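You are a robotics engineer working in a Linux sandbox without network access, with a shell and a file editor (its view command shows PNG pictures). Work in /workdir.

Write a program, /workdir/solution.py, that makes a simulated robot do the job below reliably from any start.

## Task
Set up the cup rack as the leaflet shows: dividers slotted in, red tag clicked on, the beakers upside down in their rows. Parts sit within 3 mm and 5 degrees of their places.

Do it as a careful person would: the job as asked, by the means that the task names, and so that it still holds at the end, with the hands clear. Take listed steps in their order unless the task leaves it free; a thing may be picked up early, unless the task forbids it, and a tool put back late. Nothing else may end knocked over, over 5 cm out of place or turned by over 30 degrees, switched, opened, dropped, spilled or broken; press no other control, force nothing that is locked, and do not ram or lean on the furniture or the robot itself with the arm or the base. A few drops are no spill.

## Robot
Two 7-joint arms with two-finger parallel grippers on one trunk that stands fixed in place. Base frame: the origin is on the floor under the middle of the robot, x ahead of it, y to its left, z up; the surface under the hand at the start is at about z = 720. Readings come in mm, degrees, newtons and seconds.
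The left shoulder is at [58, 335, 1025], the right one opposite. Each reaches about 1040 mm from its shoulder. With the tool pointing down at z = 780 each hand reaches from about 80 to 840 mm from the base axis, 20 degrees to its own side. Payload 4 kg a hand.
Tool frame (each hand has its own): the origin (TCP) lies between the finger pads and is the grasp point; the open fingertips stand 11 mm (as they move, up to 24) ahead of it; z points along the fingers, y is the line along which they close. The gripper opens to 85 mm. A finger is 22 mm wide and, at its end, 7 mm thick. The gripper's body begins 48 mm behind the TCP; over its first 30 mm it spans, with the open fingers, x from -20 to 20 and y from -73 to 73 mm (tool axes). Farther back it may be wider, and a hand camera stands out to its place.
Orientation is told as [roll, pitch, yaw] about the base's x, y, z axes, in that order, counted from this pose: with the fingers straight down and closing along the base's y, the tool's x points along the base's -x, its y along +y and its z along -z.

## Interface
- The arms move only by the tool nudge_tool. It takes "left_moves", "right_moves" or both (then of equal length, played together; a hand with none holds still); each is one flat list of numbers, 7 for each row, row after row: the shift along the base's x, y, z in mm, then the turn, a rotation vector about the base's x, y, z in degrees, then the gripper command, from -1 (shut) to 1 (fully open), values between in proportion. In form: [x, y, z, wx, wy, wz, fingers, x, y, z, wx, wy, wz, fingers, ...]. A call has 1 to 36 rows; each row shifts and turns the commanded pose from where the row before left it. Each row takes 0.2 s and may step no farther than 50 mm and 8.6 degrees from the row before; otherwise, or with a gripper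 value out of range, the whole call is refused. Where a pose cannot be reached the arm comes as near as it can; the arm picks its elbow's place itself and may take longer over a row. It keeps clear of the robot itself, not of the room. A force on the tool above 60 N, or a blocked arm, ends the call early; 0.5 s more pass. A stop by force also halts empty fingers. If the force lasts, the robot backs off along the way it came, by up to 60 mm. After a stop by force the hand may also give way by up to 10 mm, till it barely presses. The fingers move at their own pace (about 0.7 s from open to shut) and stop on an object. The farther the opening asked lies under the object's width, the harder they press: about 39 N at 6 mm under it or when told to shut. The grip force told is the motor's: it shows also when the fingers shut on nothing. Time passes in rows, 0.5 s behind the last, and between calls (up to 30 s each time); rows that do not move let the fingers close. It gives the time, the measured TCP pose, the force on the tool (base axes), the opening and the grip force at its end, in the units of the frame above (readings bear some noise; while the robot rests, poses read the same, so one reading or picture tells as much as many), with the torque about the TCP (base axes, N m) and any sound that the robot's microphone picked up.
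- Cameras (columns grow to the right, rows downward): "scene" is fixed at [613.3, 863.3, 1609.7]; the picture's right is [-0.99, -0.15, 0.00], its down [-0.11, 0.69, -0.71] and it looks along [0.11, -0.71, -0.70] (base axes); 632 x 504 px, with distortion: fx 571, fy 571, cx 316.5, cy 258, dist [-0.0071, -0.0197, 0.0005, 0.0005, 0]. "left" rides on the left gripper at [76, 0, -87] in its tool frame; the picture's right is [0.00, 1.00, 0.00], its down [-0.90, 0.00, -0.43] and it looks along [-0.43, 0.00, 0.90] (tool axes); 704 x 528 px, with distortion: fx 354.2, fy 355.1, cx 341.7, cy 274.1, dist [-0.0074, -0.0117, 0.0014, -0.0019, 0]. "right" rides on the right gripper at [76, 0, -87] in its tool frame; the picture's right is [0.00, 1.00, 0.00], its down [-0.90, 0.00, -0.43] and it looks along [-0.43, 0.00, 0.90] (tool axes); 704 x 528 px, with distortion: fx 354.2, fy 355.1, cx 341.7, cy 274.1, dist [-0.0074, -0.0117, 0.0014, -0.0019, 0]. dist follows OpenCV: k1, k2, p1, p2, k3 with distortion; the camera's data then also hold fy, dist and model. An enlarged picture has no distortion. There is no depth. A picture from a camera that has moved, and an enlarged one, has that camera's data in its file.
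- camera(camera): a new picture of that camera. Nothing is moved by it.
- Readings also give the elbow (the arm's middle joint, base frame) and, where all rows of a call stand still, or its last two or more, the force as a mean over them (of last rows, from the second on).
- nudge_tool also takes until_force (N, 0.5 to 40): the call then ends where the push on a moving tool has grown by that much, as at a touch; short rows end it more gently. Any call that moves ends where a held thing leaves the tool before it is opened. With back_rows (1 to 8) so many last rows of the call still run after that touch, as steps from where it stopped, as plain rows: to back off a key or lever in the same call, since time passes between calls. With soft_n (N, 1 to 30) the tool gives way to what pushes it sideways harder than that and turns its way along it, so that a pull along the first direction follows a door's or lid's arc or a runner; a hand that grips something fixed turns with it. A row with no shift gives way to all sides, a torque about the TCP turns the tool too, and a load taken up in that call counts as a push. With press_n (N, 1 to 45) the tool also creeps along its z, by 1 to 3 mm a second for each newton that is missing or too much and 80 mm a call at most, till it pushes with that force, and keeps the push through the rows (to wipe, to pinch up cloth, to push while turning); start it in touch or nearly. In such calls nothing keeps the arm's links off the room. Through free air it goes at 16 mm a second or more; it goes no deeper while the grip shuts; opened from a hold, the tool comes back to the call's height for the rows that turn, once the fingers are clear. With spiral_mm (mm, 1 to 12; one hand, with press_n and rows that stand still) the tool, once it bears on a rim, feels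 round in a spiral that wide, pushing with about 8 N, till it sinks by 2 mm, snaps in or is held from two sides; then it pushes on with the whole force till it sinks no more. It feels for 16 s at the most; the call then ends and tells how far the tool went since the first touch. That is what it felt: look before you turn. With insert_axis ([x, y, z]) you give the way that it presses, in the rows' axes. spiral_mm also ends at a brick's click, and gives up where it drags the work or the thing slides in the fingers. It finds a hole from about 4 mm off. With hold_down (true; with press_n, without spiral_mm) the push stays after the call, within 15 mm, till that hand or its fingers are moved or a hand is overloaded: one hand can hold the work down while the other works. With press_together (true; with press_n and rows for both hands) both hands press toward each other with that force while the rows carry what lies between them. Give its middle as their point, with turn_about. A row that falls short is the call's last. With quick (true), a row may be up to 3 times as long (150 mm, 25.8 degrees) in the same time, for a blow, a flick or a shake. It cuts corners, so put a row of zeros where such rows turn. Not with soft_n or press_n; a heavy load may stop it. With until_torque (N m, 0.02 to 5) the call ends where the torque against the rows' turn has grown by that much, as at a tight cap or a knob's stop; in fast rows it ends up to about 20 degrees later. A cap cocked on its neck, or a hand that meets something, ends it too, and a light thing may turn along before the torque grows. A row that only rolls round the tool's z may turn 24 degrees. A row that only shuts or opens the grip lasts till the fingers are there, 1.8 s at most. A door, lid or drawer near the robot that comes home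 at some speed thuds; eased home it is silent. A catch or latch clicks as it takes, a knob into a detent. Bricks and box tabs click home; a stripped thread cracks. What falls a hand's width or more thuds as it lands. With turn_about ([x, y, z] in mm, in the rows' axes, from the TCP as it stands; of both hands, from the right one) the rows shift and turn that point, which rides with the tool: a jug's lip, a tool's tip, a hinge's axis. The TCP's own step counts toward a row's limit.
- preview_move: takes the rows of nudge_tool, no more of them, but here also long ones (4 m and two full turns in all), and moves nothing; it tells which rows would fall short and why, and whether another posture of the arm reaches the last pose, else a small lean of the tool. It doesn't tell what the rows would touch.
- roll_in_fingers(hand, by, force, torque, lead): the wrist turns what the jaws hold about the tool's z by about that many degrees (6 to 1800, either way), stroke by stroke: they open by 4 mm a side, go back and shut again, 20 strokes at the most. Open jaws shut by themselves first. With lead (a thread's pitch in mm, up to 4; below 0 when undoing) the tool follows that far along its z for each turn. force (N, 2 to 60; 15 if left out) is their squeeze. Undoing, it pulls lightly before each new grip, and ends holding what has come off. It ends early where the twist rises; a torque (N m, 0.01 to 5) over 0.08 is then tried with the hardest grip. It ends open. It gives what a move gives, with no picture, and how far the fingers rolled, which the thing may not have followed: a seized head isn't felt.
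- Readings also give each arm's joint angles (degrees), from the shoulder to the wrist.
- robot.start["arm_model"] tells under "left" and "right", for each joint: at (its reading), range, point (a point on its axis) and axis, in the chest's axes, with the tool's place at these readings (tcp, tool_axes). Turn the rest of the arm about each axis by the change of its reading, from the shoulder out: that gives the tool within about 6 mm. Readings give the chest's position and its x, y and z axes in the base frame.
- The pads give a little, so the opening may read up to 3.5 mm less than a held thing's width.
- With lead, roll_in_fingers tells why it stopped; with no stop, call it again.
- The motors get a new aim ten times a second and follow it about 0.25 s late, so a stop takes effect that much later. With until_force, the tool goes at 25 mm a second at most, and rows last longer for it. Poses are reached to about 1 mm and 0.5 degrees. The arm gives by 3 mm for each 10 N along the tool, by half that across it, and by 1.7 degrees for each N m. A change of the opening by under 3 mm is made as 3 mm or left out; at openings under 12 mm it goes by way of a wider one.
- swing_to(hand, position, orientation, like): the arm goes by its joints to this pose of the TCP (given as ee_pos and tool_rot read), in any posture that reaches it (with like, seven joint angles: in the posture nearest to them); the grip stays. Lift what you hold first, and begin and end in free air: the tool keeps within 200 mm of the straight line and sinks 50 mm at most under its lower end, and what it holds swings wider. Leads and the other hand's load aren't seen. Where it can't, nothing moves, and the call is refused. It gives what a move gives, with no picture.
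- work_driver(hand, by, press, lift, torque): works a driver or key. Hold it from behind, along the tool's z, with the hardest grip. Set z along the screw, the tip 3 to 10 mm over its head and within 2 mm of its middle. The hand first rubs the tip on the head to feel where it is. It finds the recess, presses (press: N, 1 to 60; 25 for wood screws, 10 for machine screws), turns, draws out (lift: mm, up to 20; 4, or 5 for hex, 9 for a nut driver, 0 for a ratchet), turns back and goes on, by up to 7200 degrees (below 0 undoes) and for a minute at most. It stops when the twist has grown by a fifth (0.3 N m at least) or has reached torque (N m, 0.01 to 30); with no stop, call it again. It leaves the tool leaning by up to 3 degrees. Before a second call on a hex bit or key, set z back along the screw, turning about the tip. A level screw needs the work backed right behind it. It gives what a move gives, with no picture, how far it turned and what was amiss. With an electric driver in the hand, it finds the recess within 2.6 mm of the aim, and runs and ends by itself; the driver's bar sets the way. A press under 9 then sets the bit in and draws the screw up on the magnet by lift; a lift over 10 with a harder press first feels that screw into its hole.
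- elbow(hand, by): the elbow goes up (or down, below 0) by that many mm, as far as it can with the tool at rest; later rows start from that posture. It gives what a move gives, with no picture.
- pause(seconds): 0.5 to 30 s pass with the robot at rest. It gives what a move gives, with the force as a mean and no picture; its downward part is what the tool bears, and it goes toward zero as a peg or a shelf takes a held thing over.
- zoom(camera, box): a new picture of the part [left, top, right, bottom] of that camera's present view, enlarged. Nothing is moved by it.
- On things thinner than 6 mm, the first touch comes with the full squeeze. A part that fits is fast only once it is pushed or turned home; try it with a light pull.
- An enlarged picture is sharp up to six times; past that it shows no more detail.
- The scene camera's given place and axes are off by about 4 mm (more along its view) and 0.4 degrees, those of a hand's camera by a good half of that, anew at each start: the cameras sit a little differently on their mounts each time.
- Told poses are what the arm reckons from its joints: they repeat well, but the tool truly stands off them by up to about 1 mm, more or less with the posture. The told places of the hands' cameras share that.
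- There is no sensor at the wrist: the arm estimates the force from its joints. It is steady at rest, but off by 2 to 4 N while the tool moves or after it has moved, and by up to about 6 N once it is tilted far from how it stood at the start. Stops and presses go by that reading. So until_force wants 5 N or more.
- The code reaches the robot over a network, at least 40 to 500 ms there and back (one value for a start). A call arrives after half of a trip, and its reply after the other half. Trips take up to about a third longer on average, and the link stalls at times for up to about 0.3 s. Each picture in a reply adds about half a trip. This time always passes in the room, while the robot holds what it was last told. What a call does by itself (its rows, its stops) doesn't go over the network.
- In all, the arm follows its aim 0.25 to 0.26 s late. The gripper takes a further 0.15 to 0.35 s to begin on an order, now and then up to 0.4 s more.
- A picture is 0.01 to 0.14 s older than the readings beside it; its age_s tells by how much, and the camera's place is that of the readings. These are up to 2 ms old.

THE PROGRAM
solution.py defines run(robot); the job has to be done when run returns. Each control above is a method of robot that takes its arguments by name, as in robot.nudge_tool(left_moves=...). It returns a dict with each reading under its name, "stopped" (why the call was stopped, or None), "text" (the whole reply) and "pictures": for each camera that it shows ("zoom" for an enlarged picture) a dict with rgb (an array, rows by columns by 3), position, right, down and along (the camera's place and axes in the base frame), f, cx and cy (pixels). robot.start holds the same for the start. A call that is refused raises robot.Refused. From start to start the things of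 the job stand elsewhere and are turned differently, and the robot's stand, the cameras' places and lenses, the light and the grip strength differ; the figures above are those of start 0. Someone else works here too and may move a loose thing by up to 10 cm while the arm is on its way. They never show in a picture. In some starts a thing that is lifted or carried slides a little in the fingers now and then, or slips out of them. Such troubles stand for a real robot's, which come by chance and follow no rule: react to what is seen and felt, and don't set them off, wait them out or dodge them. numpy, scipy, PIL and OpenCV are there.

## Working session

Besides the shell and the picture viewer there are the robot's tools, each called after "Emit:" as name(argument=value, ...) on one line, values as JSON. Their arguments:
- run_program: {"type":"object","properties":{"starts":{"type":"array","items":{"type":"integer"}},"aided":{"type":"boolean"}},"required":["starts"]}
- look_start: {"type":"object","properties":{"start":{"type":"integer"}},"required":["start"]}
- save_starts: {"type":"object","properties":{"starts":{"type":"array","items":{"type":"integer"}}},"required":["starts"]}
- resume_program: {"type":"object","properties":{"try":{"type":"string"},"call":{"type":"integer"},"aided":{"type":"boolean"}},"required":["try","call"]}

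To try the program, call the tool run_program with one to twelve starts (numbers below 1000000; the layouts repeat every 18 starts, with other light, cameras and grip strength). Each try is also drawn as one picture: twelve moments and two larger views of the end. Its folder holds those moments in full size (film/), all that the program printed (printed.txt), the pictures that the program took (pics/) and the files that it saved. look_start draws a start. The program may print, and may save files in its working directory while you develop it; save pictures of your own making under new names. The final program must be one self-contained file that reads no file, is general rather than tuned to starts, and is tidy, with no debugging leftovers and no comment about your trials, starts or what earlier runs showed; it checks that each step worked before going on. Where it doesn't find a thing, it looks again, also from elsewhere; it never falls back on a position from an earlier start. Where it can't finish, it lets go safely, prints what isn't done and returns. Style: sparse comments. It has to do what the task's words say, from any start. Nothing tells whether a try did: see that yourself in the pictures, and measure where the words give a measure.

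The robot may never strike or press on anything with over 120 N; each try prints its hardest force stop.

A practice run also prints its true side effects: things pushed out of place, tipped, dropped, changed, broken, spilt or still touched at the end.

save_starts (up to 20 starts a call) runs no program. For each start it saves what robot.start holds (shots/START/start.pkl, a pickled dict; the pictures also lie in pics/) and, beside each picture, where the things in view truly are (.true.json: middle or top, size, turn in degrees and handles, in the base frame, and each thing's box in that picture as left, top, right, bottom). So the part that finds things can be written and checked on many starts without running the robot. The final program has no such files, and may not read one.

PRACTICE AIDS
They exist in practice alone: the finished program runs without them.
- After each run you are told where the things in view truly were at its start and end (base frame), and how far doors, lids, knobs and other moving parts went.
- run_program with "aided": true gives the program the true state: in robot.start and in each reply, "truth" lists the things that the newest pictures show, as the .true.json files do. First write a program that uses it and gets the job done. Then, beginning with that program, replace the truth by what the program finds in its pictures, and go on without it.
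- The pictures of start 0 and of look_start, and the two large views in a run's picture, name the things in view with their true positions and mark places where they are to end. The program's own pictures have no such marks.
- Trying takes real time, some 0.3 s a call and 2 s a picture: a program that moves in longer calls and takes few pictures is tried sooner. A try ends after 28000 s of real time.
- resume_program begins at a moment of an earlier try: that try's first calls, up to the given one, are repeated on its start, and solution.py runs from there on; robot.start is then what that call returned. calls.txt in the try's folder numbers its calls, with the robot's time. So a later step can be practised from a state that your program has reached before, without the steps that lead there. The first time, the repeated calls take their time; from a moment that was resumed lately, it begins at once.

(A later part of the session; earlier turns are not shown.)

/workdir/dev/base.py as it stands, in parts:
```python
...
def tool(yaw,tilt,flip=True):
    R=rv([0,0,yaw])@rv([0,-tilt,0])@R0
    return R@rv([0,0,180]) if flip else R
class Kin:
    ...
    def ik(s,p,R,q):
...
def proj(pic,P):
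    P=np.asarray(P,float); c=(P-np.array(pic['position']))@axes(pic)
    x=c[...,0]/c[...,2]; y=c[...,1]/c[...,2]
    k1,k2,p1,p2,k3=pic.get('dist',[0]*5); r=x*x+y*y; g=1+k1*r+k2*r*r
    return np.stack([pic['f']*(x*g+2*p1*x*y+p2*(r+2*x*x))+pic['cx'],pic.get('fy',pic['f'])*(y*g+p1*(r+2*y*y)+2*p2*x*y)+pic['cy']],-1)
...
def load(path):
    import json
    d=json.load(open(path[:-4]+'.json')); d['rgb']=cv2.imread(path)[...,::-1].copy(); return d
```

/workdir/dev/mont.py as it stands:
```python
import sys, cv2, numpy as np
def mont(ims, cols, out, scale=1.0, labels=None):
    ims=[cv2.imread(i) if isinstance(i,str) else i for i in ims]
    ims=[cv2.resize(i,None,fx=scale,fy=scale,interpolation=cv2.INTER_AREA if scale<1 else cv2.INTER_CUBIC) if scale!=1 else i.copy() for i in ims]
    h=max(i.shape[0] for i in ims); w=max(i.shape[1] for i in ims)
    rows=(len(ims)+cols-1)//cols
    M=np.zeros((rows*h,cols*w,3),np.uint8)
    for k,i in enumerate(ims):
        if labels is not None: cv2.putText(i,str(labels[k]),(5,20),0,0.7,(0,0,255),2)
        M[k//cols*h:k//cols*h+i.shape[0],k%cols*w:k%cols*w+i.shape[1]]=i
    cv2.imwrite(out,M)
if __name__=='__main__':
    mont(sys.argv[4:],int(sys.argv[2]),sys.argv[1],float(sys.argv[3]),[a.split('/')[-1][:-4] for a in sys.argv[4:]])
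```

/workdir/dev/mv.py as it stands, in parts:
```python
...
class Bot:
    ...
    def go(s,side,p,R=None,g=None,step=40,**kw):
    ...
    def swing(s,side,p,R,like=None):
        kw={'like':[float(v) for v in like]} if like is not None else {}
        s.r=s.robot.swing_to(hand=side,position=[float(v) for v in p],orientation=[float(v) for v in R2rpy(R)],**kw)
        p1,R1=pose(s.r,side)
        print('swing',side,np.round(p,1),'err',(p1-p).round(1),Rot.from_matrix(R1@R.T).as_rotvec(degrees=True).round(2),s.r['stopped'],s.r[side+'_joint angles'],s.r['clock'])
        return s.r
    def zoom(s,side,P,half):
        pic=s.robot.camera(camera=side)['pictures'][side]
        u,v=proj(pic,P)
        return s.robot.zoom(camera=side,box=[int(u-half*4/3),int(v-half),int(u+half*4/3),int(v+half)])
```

```bash
cd /workdir; ls runs/*/pics | tail -70; cat runs/004*/printed.txt
```

```text
runs/001_start0/pics:
000_left.json
000_left.png
000_right.json
000_right.png
000_scene.json
000_scene.png

runs/003_start5/pics:
000_left.json
000_left.png
000_right.json
000_right.png
000_scene.json
000_scene.png
001_zoom.json
001_zoom.png
002_zoom.json
002_zoom.png
003_zoom.json
003_zoom.png
004_zoom.json
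004_zoom.png
005_zoom.json
005_zoom.png
006_zoom.json
006_zoom.png
007_zoom.json
007_zoom.png
008_zoom.json
008_zoom.png
009_zoom.json
009_zoom.png

runs/004_start8/pics:
000_left.json
000_left.png
000_right.json
000_right.png
000_scene.json
000_scene.png
005_left.json
005_left.png
006_right.json
006_right.png
010_right.json
010_right.png
015_right.json
015_right.png
017_right.json
017_right.png
020_right.json
020_right.png
022_right.json
022_right.png
024_right.json
024_right.png
swing left [640  20 960] err [-0.3 -0.4 -0.4] [-0.27  0.1   0.07] None [62.3, 45.3, 54.9, 76.4, -33.0, 51.9, -9.2] 7.8
clock: 7.8
left_ee_pos: [639.7, 19.6, 959.6]
left_tool_rot: [0.3, 24.9, -179.8]
left_ft_force: [0.0, -0.6, -1.1]
left_torque: [0.14, 0.06, 0.11]
left_gripper_width: 85.2
left_grip_force: 0.0
left_joint angles: [62.3, 45.3, 54.9, 76.4, -33.0, 51.9, -9.2]
left_elbow: [207.9, 66.0, 1316.8]
right_ee_pos: [475.5, -262.1, 1045.1]
right_tool_rot: [0.0, 0.0, 0.0]
right_ft_force: [0.1, -0.5, -0.4]
right_torque: [0.14, 0.0, -0.01]
right_gripper_width: 85.2
right_grip_force: 0.1
right_joint angles: [-28.6, 25.2, -56.9, 86.5, 21.2, 79.8, 150.5]
right_elbow: [209.0, -421.2, 1407.9]
chest position: [0.0, -0.0, 1024.6]
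chest axes: [[1.0, 0.0, 0.0], [0.0, 1.0, 0.0], [0.0, 0.0, 1.0]] 4.760055065155029
swing right [ 640 -330  960] err [ 0.   0.3 -0.3] [-0.   0.3  0.1] None [30.2, 30.4, 45.9, 96.9, -38.4, 41.0, 32.0] 14.6
8.633273839950562
9.542075872421265
go left [690 280 940] err [-0.2 -0.2  0.1] [ 0.  -0.  -0.2] None [-0.2, -0.4, -0.7] 85.2 [31.7, 38.0, 44.2, 88.0, -39.8, 42.5, 25.4] []
clock: 17.3
left_ee_pos: [689.8, 279.8, 940.1]
left_tool_rot: [0.3, 24.9, 180.0]
left_ft_force: [-0.2, -0.4, -0.7]
left_torque: [0.09, -0.05, 0.12]
left_gripper_width: 85.2
left_grip_force: 0.0
left_joint angles: [31.7, 38.0, 44.2, 88.0, -39.8, 42.5, 25.4]
left_elbow: [287.0, 198.3, 1354.2]
right_ee_pos: [640.0, -329.7, 959.7]
right_tool_rot: [0.0, 24.8, -179.9]
right_ft_force: [1.5, 0.7, -2.6]
right_torque: [-0.18, 0.02, -0.16]
right_gripper_width: 85.2
right_grip_force: 0.1
right_joint angles: [30.2, 30.4, 45.9, 96.9, -38.5, 41.0, 32.1]
right_elbow: [251.1, -227.0, 1385.9]
left joints allow a turn about the tool's z of: [220.0, -220.0]
chest position: [0.0, -0.0, 1024.6]
chest axes: [[1.0, 0.0, 0.0], [0.0, 1.0, 0.0], [0.0, 0.0, 1.0]] 11.477570295333862
go right [700 -40 900] err [0.2 0.3 0.4] [ 0.  -0.2 -0.1] None [0.9, -0.8, -2.7] 85.2 [53.1, 53.1, 50.5, 70.9, -38.0, 48.7, -4.6] []
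12.766545057296753
go right [ 540 -110  830] err [ 0.6 -1.  -0.7] [0.09 0.   0.04] None [2.2, -0.4, -2.0] 85.2 [59.4, 39.4, 40.5, 113.0, -45.3, 16.9, 10.8] []
swing right [500 -60 900] err [-18.2 -15.2 -72.7] [-25.41 -15.16  19.16] stopped (right hand): the arm was blocked (upper arm on something outside); the commanded pose is now the measured one [-23.7, 57.7, -48.7, 101.6, -6.6, 34.7, 113.0] 28.4
go left [500 280 900] err [ 0.5 -0.2  0.2] [ 0.2 -0.1 -0.2] None [-0.5, 0.0, 0.3] 85.2 [38.2, 32.9, 47.7, 101.1, -27.8, 58.4, 20.0] []
go left [500 280 900] err [ 0.2 -0.3 -0.3] [-0.2  0.1  0.1] None [-0.6, 0.0, -0.1] 0.8 [37.7, 32.9, 47.4, 101.0, -28.0, 58.7, 20.1] []
go left [500 280 900] err [-0.6 -0.6 -0.6] [0.2 0.  0. ] None [0.2, -0.1, -0.1] 0.0 [49.3, 43.2, 71.2, 101.6, -43.9, 68.5, -55.0] []
go left [500 280 900] err [-0.1  0.3  0.5] [-0.1  0.1 -0.1] None [0.7, -1.1, 0.6] 51.1 [48.8, 43.1, 70.9, 101.3, -43.8, 69.0, -54.9] []
go left [500 280 900] err [0.3 0.  0.1] [-0.1  0.2 -0.1] None [0.2, -1.1, 0.6] 85.2 [48.7, 43.1, 70.9, 101.2, -43.9, 69.0, -54.9] []
30.785856008529663
```

```bash
cd /workdir; python3 dev/mont.py dev/a.png 3 0.9 runs/004_start8/pics/0[0-2][1-9]*.png runs/004_start8/pics/0[1-2]0*.png; cat runs/004_start8/calls.txt
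```

```text
1 7.8 s swing_to
2 14.6 s swing_to
3 14.8 s camera
4 15.1 s camera
5 17.3 s nudge_tool
6 19.7 s nudge_tool
7 19.9 s camera
8 22.6 s nudge_tool
9 28.4 s swing_to
10 30.8 s nudge_tool
11 31.1 s camera
12 32.8 s nudge_tool
13 33.0 s camera
14 37.0 s nudge_tool
15 37.4 s camera
16 39.0 s nudge_tool
17 39.1 s camera
18 40.7 s nudge_tool
19 40.9 s camera
```

View /workdir/dev/a.png

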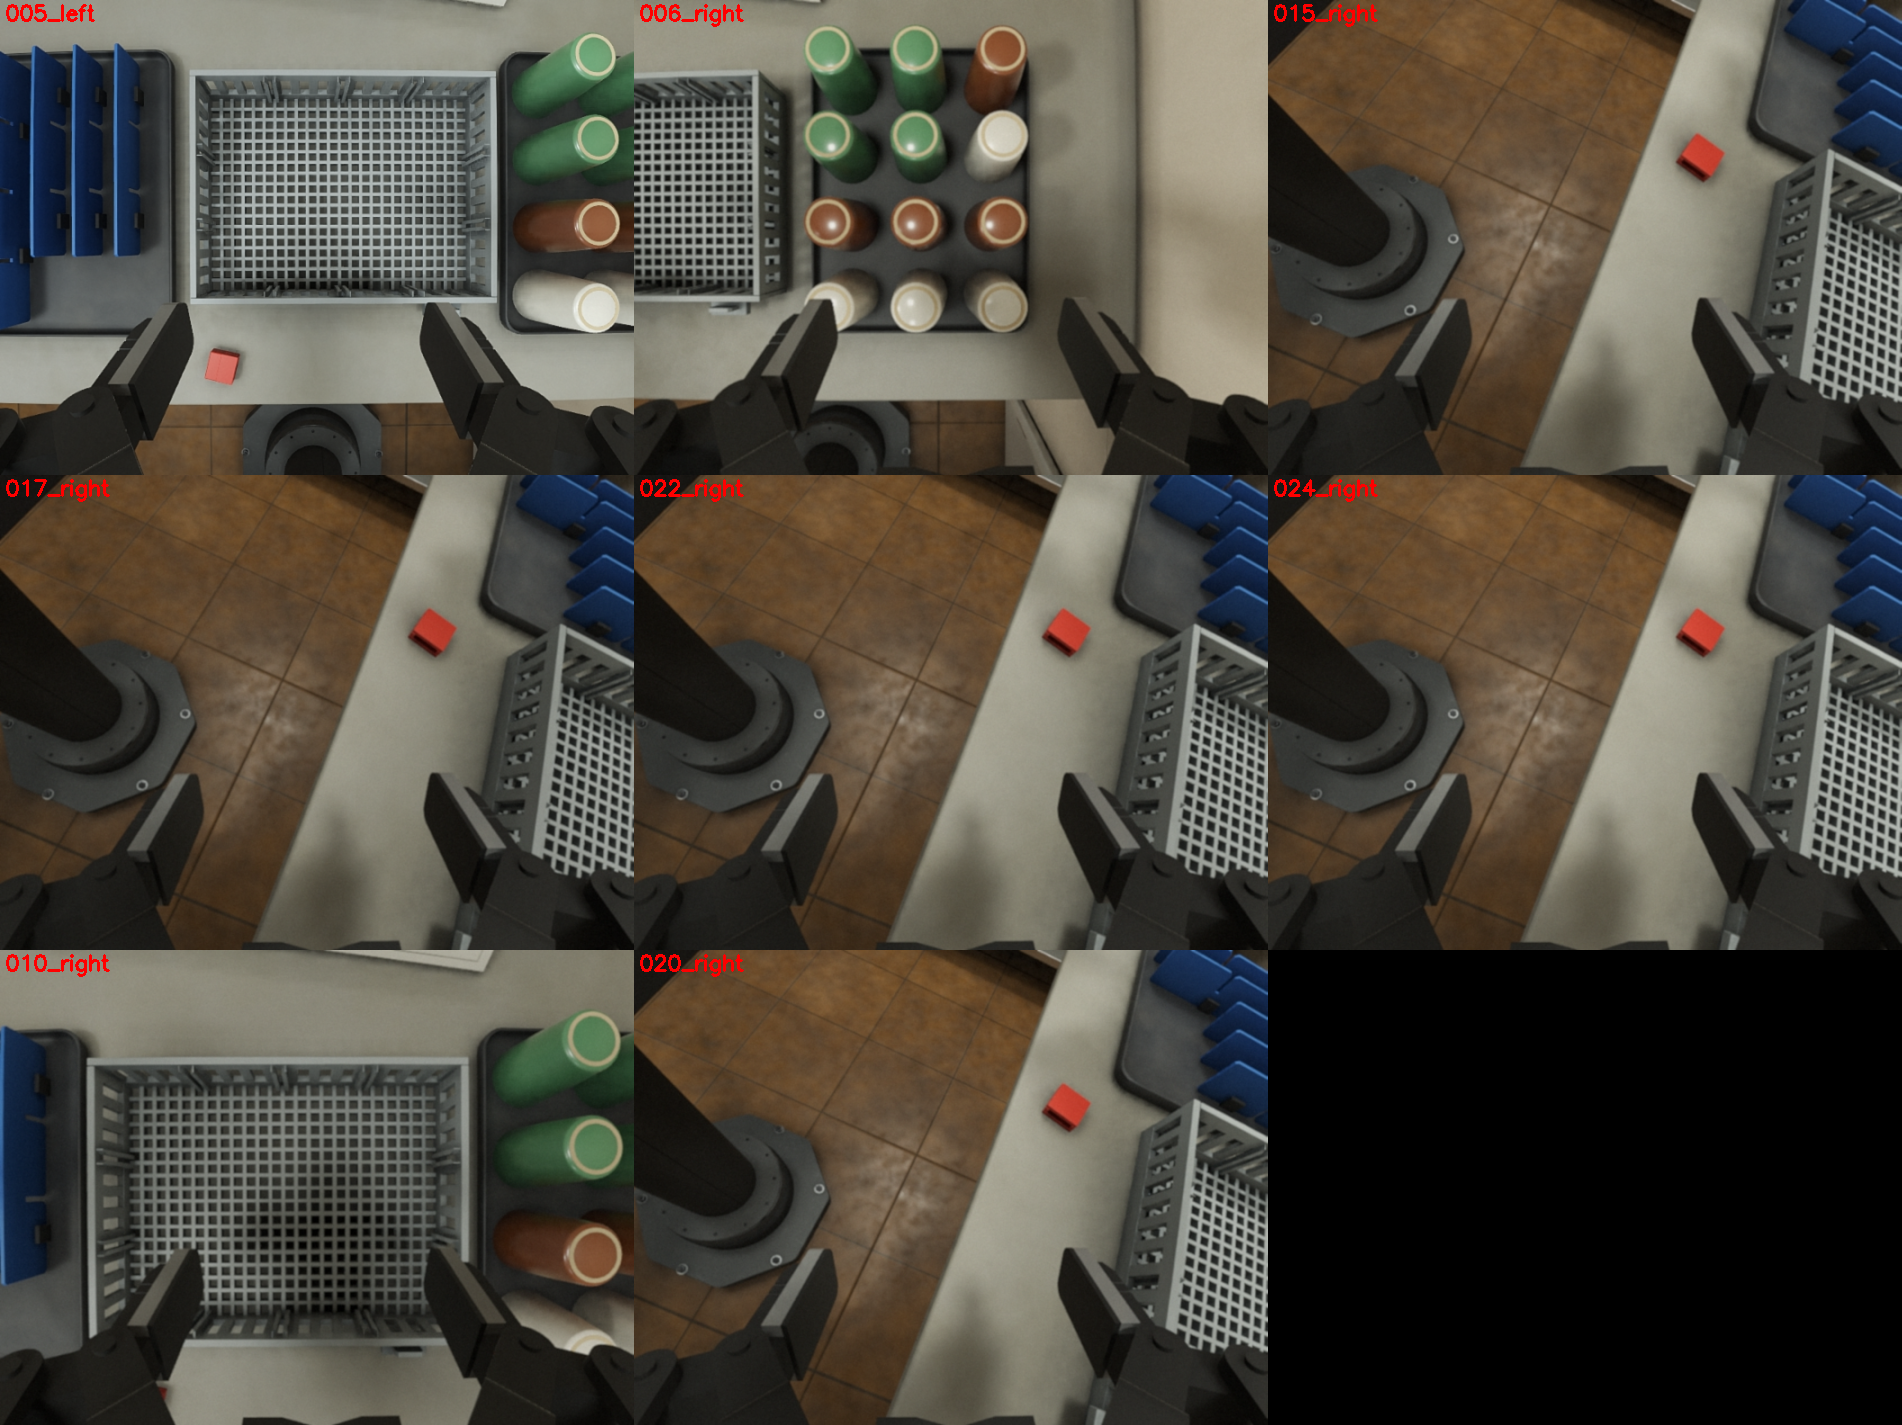

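View /workdir/runs/004_start8/film.png

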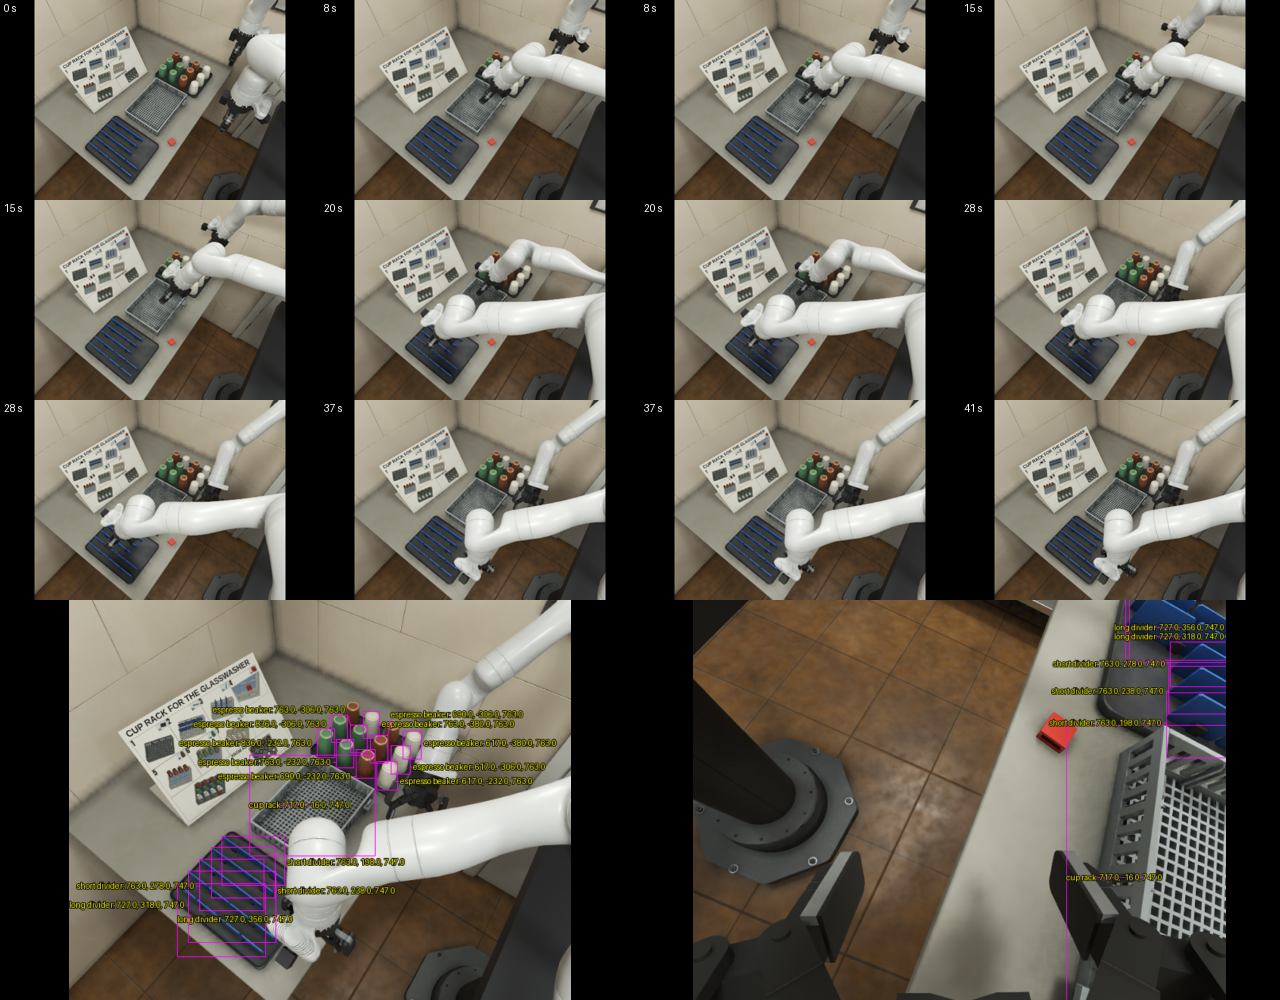

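```bash
cd /workdir; cat > dev/e2.py <<'E'
def run(robot):
    b=Bot(robot)
    k=Kin(robot.start,'left')
    def sw(p,R,q0):
        q=k.ik(np.array(p,float),R,q0); print(q)
        b.swing('left',p,R,q)
    sw([560,60,900],tool(0,25),[30,40,0,90,0,40,0])
    b.zoom('left',[552,110,731],44)
    b.go('left',[580,-110,850])
    b.zoom('left',[610,-120,750],60)
    b.go('left',[700,-16,900]); robot.camera(camera='left')
    b.go('left',[640,-16,830],tool(0,60))
    b.zoom('left',[825,-16,750],60)
    b.go('left',[640,-16,900],tool(0,40))
    b.go('left',[470,-100,900],tool(0,60))
    b.go('left',[470,-100,760],tool(0,85))
    b.zoom('left',[610,-120,750],50)
    b.go('left',[470,-100,900],tool(0,60))
    b.go('left',[540,100,900],tool(-70,60))
    b.go('left',[560,20,790],tool(-80,75))
    b.zoom('left',[610,-120,750],50)
    b.zoom('left',[617,-232,763],50)
    b.go('left',[540,100,900],tool(-70,60))
    b.go('left',[600,480,900],tool(-60,60))
    b.go('left',[620,500,800],tool(-60,80))
    b.zoom('left',[727,356,747],200)
    b.zoom('left',[640,356,747],90)
    b.go('left',[600,480,900],tool(-60,60))
    b.go('left',[520,200,900],tool(0,30))
    b.go('left',[600,100,900],tool(40,50))
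    b.zoom('left',[763,198,747],150)
    b.go('left',[500,150,1000],tool(0,0))
    kr=Kin(robot.start,'right')
    p=np.array([500.,-150,1000]);R=tool(90,60)
    b.go('right',[500,-250,1050],tool(0,30,False))
    for i in range(2):
        robot.zoom(camera='scene',box=[380,0,632,400])
        b.go('left',[500,150,1000],tool(-45-45*i,0))
E
cat dev/base.py dev/mv.py dev/e2.py > solution.py
```

```text
(no output)
```

Emit:
run_program(starts=[8])

```text
start 8: the program ran to its end; ended at 59 s after 41 calls; force stops 0; side effects: none; picture: runs/005_start8/film.png
truly, at the start (base frame, mm): cup rack middle [717.0, -16.0, 747.0], turned -90.0 degrees; long divider middle [727.0, 356.0, 747.0], turned 180.0 degrees; long divider middle [727.0, 318.0, 747.0], turned 180.0 degrees; short divider middle [763.0, 278.0, 747.0], turned 180.0 degrees; short divider middle [763.0, 238.0, 747.0], turned 180.0 degrees; short divider middle [763.0, 198.0, 747.0], turned 180.0 degrees; espresso beaker middle [617.0, -306.0, 763.0], turned 0.0 degrees; espresso beaker middle [617.0, -232.0, 763.0], turned 0.0 degrees; espresso beaker middle [763.0, -380.0, 763.0], turned 0.0 degrees; espresso beaker middle [617.0, -380.0, 763.0], turned 0.0 degrees; espresso beaker middle [836.0, -306.0, 763.0], turned 0.0 degrees; espresso beaker middle [836.0, -232.0, 763.0], turned 0.0 degrees; espresso beaker middle [763.0, -306.0, 763.0], turned 0.0 degrees; espresso beaker middle [763.0, -232.0, 763.0], turned 0.0 degrees; espresso beaker middle [690.0, -306.0, 763.0], turned 0.0 degrees; espresso beaker middle [690.0, -232.0, 763.0], turned 0.0 degrees
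truly, at the end (base frame, mm): cup rack middle [717.0, -16.0, 747.0], turned -90.0 degrees; long divider middle [727.0, 356.0, 747.0], turned 180.0 degrees; long divider middle [727.0, 318.0, 747.0], turned 180.0 degrees; short divider middle [763.0, 278.0, 747.0], turned 180.0 degrees; short divider middle [763.0, 238.0, 747.0], turned 180.0 degrees; short divider middle [763.0, 198.0, 747.0], turned 180.0 degrees; espresso beaker middle [617.0, -306.0, 763.0], turned 0.0 degrees; espresso beaker middle [617.0, -232.0, 763.0], turned 0.0 degrees; espresso beaker middle [763.0, -380.0, 763.0], turned 0.0 degrees; espresso beaker middle [617.0, -380.0, 763.0], turned 0.0 degrees; espresso beaker middle [836.0, -306.0, 763.0], turned 0.0 degrees; espresso beaker middle [836.0, -232.0, 763.0], turned 0.0 degrees; espresso beaker middle [763.0, -306.0, 763.0], turned 0.0 degrees; espresso beaker middle [763.0, -232.0, 763.0], turned 0.0 degrees; espresso beaker middle [690.0, -306.0, 763.0], turned 0.0 degrees; espresso beaker middle [690.0, -232.0, 763.0], turned 0.0 degrees
[700 -16 900] err [-0.8 -0.7 -0.6] [-0.09  0.2  -0.14] None [-0.2, 0.1, 0.9] 85.2 [42.2, 50.6, 18.3, 61.6, -1.2, 48.0, -32.4] []
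go left [640 -16 830] err [ 1.3 -0.2 -0.7] [ 0.  -0.   0.1] None [2.1, -0.7, -1.1] 85.2 [82.5, 69.8, 58.5, 103.6, -5.2, -9.6, -63.8] []
go left [640 -16 900] err [-1.   0.   0.9] [ 0.08 -0.4   0.06] None [1.1, 0.2, -1.1] 85.2 [63.7, 44.6, 35.9, 90.9, 6.5, 19.2, -48.9] []
go left [ 470 -100  900] err [ 0.1  0.1 -0.7] [-0.05  0.2  -0.29] None [3.1, -0.4, -0.4] 85.2 [94.0, 48.2, 34.5, 106.4, 74.6, 32.7, -139.6] []
go left [ 470 -100  760] err [0.2 0.6 0. ] [-0.08 -0.2   0.  ] None [2.1, -0.1, -0.1] 85.2 [66.4, 81.5, -14.5, 94.8, 112.1, 97.0, -171.1] []
go left [ 470 -100  900] err [0.4 0.1 0.5] [ 0.3  -0.   -0.18] None [1.7, -0.8, -2.3] 85.2 [52.4, 48.9, -29.7, 104.4, 98.3, 74.8, -142.5] []
go left [540 100 900] err [-0.5  0.3 -0.7] [0.3  0.06 0.09] None [-0.1, 0.5, -1.0] 85.2 [-43.8, 65.4, -67.8, 116.5, 175.6, -5.2, -97.1] []
go left [560  20 790] err [ 0.3 -1.4 -0.6] [-0.43  0.1   0.02] None [-0.3, 0.1, -1.4] 85.2 [-36.0, 96.7, -66.0, 99.4, 161.4, -14.4, -56.2] []
go left [540 100 900] err [-0.1  1.2  1.1] [0.4  0.36 0.25] None [-0.7, -1.1, -1.3] 85.2 [-42.9, 62.6, -64.9, 116.4, 145.4, -6.9, -68.6] []
go left [600 480 900] err [-0.3 -0.1 -0.4] [-0.36 -0.38 -0.34] None [0.7, 0.1, 0.2] 85.2 [-65.5, 62.2, -43.3, 80.8, 153.8, -59.2, -65.4] []
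go left [620 500 800] err [0.1 0.8 0.7] [ 0.41  0.3  -0.1 ] None [0.7, 0.6, -1.1] 85.2 [-66.2, 87.6, -45.2, 64.7, 151.5, -69.1, -53.0] []
go left [600 480 900] err [-0.3 -0.6  0. ] [-0.06 -0.09  0.09] None [0.1, 0.8, -1.3] 85.2 [-65.7, 61.9, -43.6, 81.4, 154.1, -58.4, -66.0] []
go left [520 200 900] err [-0.7  0.4  0.3] [0.09 0.   0.15] None [1.6, 0.8, -0.2] 85.2 [-19.2, 33.3, -59.1, 121.9, 82.7, 42.1, -96.3] []
go left [600 100 900] err [0.8 0.7 0.4] [-0.05 -0.04  0.22] None [2.0, 0.7, -0.5] 85.2 [26.4, 51.6, -35.8, 88.0, 80.4, 81.7, -133.4] []
go left [ 500  150 1000] err [-0.1 -0.1  0.4] [-0.2 -0.1 -0.3] None [0.0, 0.6, -0.1] 85.2 [-15.4, 43.0, -72.7, 81.9, 40.8, 84.1, -56.0] []
go right [ 500 -250 1050] err [ 0.1 -0.8 -0.4] [ 0.09 -0.   -0.15] None [0.7, -0.9, -1.1] 85.2 [-42.0, 5.2, -60.7, 111.4, 21.2, 38.9, 149.1] []
go left [ 500  150 1000] err [-0.2  0.9  0. ] [-0.21 -0.21 -0.1 ] None [-0.2, -0.4, 1.5] 85.2 [-17.1, 48.9, -82.7, 82.1, 48.5, 89.4, -17.1] []
go left [ 500  150 1000] err [ 0.  -0.7  0.3] [0.3 0.1 0.2] None [-0.3, 0.0, 0.8] 85.2 [-16.3, 55.1, -91.5, 81.3, 55.5, 96.4, 22.5] []
```

```bash
cd /workdir; ls runs/005*/pics/*.png; cat runs/005*/printed.txt; python3 dev/mont.py dev/a.png 3 0.9 $(ls runs/005_start8/pics/*zoom.png | head -9)
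```

```text
runs/005_start8/pics/000_left.png
runs/005_start8/pics/000_right.png
runs/005_start8/pics/000_scene.png
runs/005_start8/pics/003_left.png
runs/005_start8/pics/004_zoom.png
runs/005_start8/pics/006_left.png
runs/005_start8/pics/007_zoom.png
runs/005_start8/pics/010_left.png
runs/005_start8/pics/012_left.png
runs/005_start8/pics/013_zoom.png
runs/005_start8/pics/018_left.png
runs/005_start8/pics/019_zoom.png
runs/005_start8/pics/024_left.png
runs/005_start8/pics/026_zoom.png
runs/005_start8/pics/027_left.png
runs/005_start8/pics/028_zoom.png
runs/005_start8/pics/033_left.png
runs/005_start8/pics/034_zoom.png
runs/005_start8/pics/035_left.png
runs/005_start8/pics/036_zoom.png
runs/005_start8/pics/041_left.png
runs/005_start8/pics/042_zoom.png
runs/005_start8/pics/046_zoom.png
runs/005_start8/pics/048_zoom.png
[ 51.44160242  32.200022    22.93337154  99.8323702    3.46258586
  29.03082345 -36.69884439]
swing left [560  60 900] err [0.5 0.  0.3] [ 0.  -0.   0.1] None [51.6, 32.3, 23.2, 99.7, 3.2, 29.2, -36.6] 9.2
go left [ 580 -110  850] err [0.1 0.6 0.4] [0. 0. 0.] None [0.2, 0.3, -0.2] 85.2 [60.2, 50.8, 23.4, 72.9, 0.4, 41.3, -48.0] []
go left [700 -16 900] err [-0.8 -0.7 -0.6] [-0.09  0.2  -0.14] None [-0.2, 0.1, 0.9] 85.2 [42.2, 50.6, 18.3, 61.6, -1.2, 48.0, -32.4] []
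go left [640 -16 830] err [ 1.3 -0.2 -0.7] [ 0.  -0.   0.1] None [2.1, -0.7, -1.1] 85.2 [82.5, 69.8, 58.5, 103.6, -5.2, -9.6, -63.8] []
go left [640 -16 900] err [-1.   0.   0.9] [ 0.08 -0.4   0.06] None [1.1, 0.2, -1.1] 85.2 [63.7, 44.6, 35.9, 90.9, 6.5, 19.2, -48.9] []
go left [ 470 -100  900] err [ 0.1  0.1 -0.7] [-0.05  0.2  -0.29] None [3.1, -0.4, -0.4] 85.2 [94.0, 48.2, 34.5, 106.4, 74.6, 32.7, -139.6] []
go left [ 470 -100  760] err [0.2 0.6 0. ] [-0.08 -0.2   0.  ] None [2.1, -0.1, -0.1] 85.2 [66.4, 81.5, -14.5, 94.8, 112.1, 97.0, -171.1] []
go left [ 470 -100  900] err [0.4 0.1 0.5] [ 0.3  -0.   -0.18] None [1.7, -0.8, -2.3] 85.2 [52.4, 48.9, -29.7, 104.4, 98.3, 74.8, -142.5] []
go left [540 100 900] err [-0.5  0.3 -0.7] [0.3  0.06 0.09] None [-0.1, 0.5, -1.0] 85.2 [-43.8, 65.4, -67.8, 116.5, 175.6, -5.2, -97.1] []
go left [560  20 790] err [ 0.3 -1.4 -0.6] [-0.43  0.1   0.02] None [-0.3, 0.1, -1.4] 85.2 [-36.0, 96.7, -66.0, 99.4, 161.4, -14.4, -56.2] []
go left [540 100 900] err [-0.1  1.2  1.1] [0.4  0.36 0.25] None [-0.7, -1.1, -1.3] 85.2 [-42.9, 62.6, -64.9, 116.4, 145.4, -6.9, -68.6] []
go left [600 480 900] err [-0.3 -0.1 -0.4] [-0.36 -0.38 -0.34] None [0.7, 0.1, 0.2] 85.2 [-65.5, 62.2, -43.3, 80.8, 153.8, -59.2, -65.4] []
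go left [620 500 800] err [0.1 0.8 0.7] [ 0.41  0.3  -0.1 ] None [0.7, 0.6, -1.1] 85.2 [-66.2, 87.6, -45.2, 64.7, 151.5, -69.1, -53.0] []
go left [600 480 900] err [-0.3 -0.6  0. ] [-0.06 -0.09  0.09] None [0.1, 0.8, -1.3] 85.2 [-65.7, 61.9, -43.6, 81.4, 154.1, -58.4, -66.0] []
go left [520 200 900] err [-0.7  0.4  0.3] [0.09 0.   0.15] None [1.6, 0.8, -0.2] 85.2 [-19.2, 33.3, -59.1, 121.9, 82.7, 42.1, -96.3] []
go left [600 100 900] err [0.8 0.7 0.4] [-0.05 -0.04  0.22] None [2.0, 0.7, -0.5] 85.2 [26.4, 51.6, -35.8, 88.0, 80.4, 81.7, -133.4] []
go left [ 500  150 1000] err [-0.1 -0.1  0.4] [-0.2 -0.1 -0.3] None [0.0, 0.6, -0.1] 85.2 [-15.4, 43.0, -72.7, 81.9, 40.8, 84.1, -56.0] []
go right [ 500 -250 1050] err [ 0.1 -0.8 -0.4] [ 0.09 -0.   -0.15] None [0.7, -0.9, -1.1] 85.2 [-42.0, 5.2, -60.7, 111.4, 21.2, 38.9, 149.1] []
go left [ 500  150 1000] err [-0.2  0.9  0. ] [-0.21 -0.21 -0.1 ] None [-0.2, -0.4, 1.5] 85.2 [-17.1, 48.9, -82.7, 82.1, 48.5, 89.4, -17.1] []
go left [ 500  150 1000] err [ 0.  -0.7  0.3] [0.3 0.1 0.2] None [-0.3, 0.0, 0.8] 85.2 [-16.3, 55.1, -91.5, 81.3, 55.5, 96.4, 22.5] []
```

View /workdir/dev/a.png

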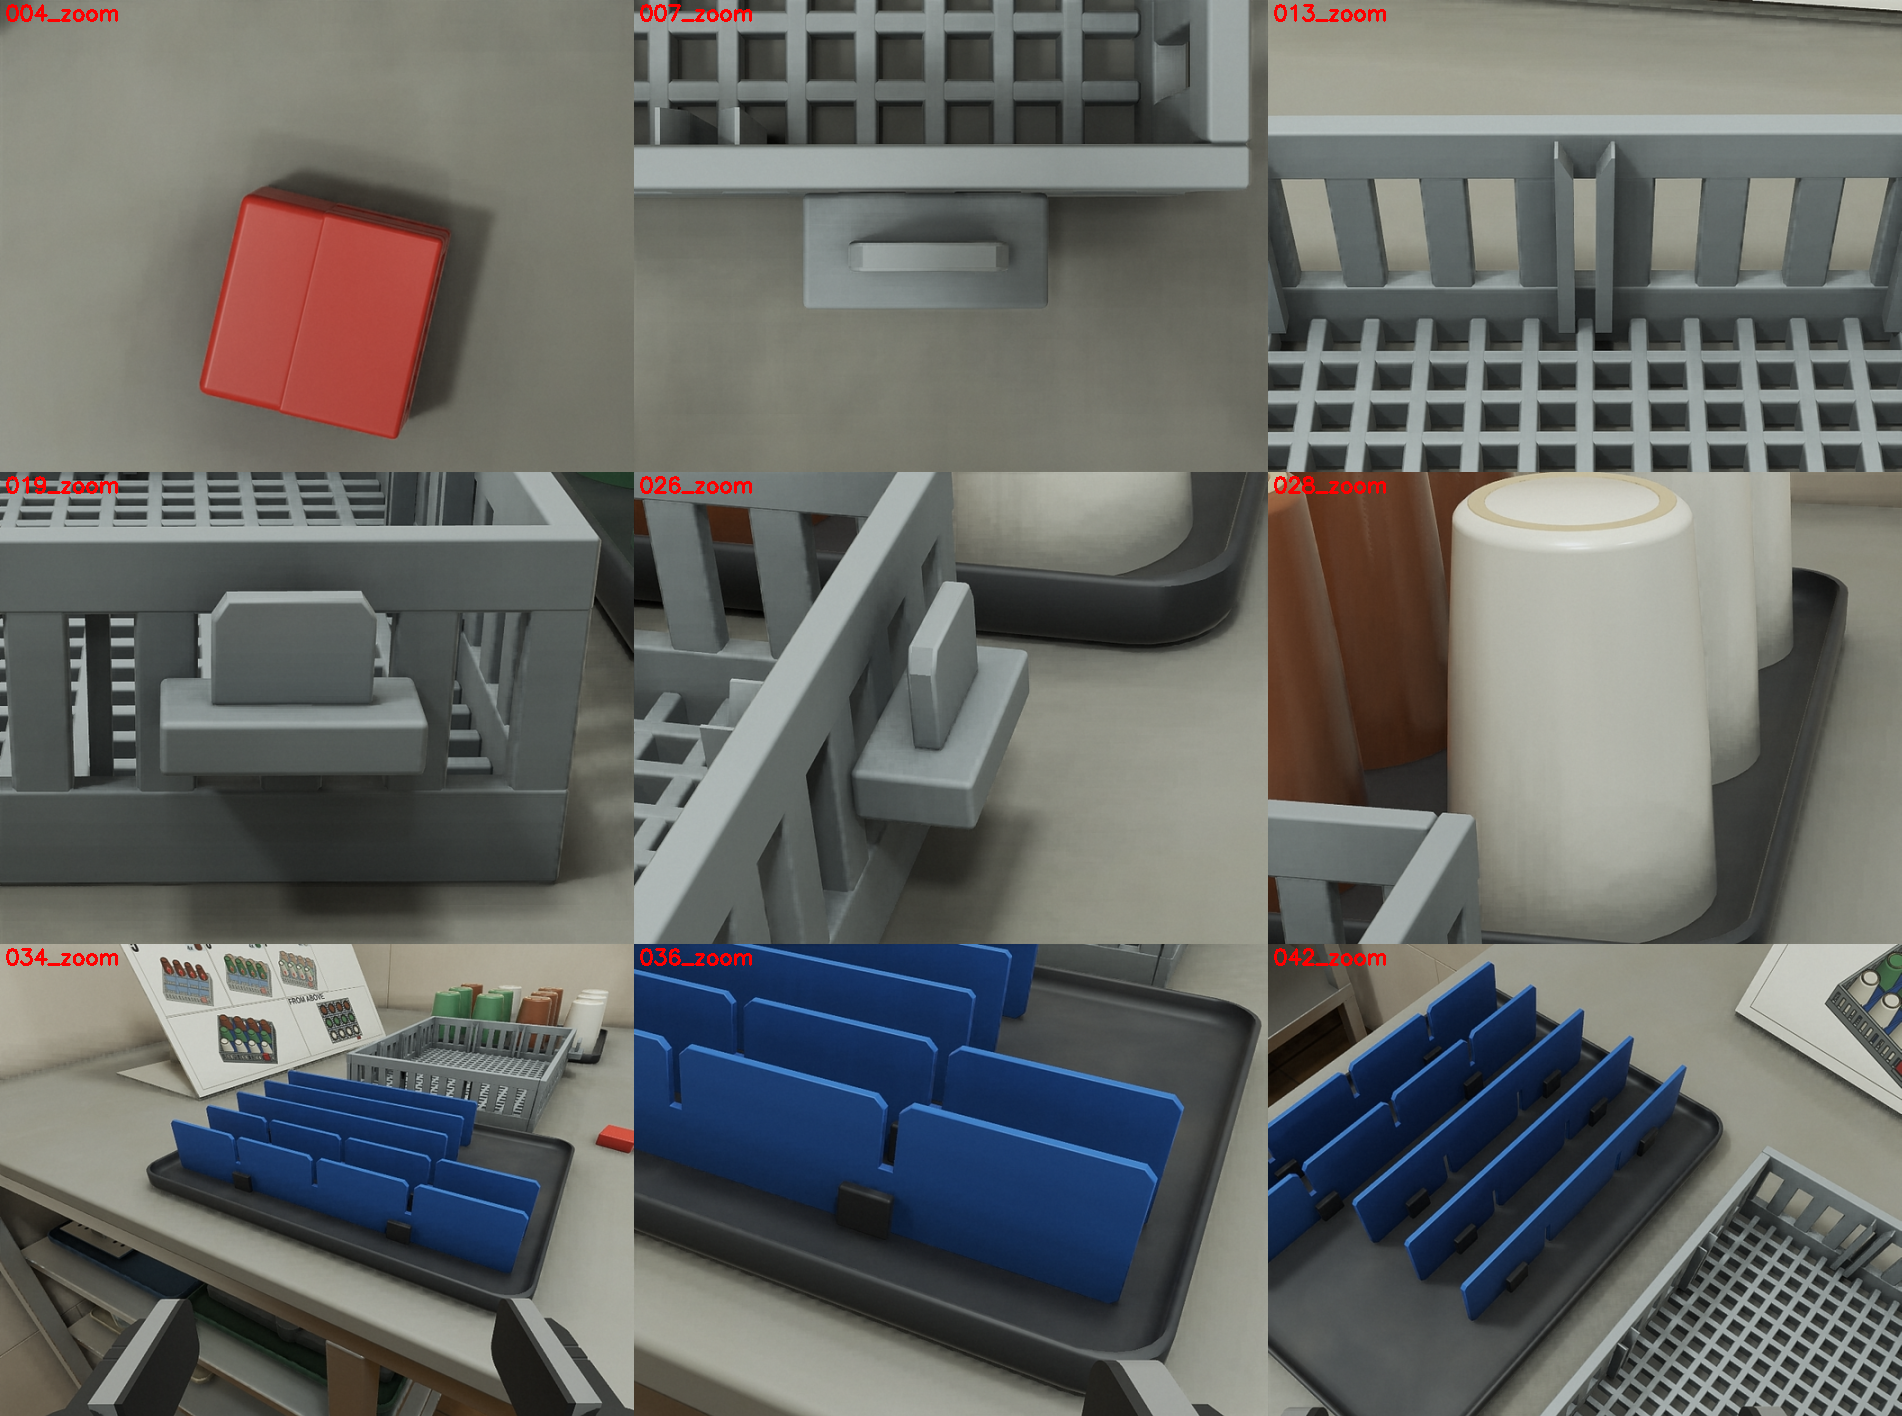

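```bash
cd /workdir/dev; cat > rect.py <<'E'
from base import *
from mont import mont
def rect(pic,o,u,v,ur,vr,s,step=5):
    # image right = u, image up = v ; s px/mm
    U,V=np.meshgrid(np.arange(ur[0],ur[1],1/s),np.arange(vr[1],vr[0],-1/s))
    P=np.array(o,float)+U[...,None]*np.array(u,float)+V[...,None]*np.array(v,float)
    uv=proj(pic,P).astype(np.float32)
    im=cv2.remap(pic['rgb'],uv[...,0],uv[...,1],cv2.INTER_LINEAR)[...,::-1].copy()
    ov=im.copy()
    for a in range(int(np.ceil(ur[0]/step))*step,int(ur[1]),step):
        x=int(round((a-ur[0])*s)); cv2.line(ov,(x,0),(x,2000),(0,255,255),1)
        if a%(2*step)==0: cv2.putText(im,str(a),(x+1,im.shape[0]-4),0,0.4,(0,0,255),1)
    for a in range(int(np.ceil(vr[0]/step))*step,int(vr[1]),step):
        y=int(round((vr[1]-a)*s)); cv2.line(ov,(0,y),(2000,y),(0,255,255),1)
        if a%(2*step)==0: cv2.putText(im,str(a),(1,y-2),0,0.4,(0,0,255),1)
    return cv2.addWeighted(im,0.8,ov,0.2,0)
E
python3 - <<'E'
from rect import *
L=lambda n: load(f'../runs/005_start8/pics/{n}.png')
ims=[rect(L('007_zoom'),[0,-16,774],[0,-1,0],[1,0,0],(60,150),(590,650),10),
rect(L('019_zoom'),[608.5,-16,720],[0,-1,0],[0,0,1],(60,150),(0,60),10),
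rect(L('026_zoom'),[0,-16-85,720],[-1,0,0],[0,0,1],(-660,-570),(0,60),10),
rect(L('013_zoom'),[822,-16,720],[0,-1,0],[0,0,1],(-45,45),(0,60),10),
rect(L('004_zoom'),[0,0,731],[0,-1,0],[1,0,0],(-150,-60),(520,580),10),
rect(L('036_zoom'),[727,357.5,726],[-1,0,0],[0,0,1],(55,145),(-10,50),10)]
mont(ims,2,'a.png')
E
```

```text
(no output)
```

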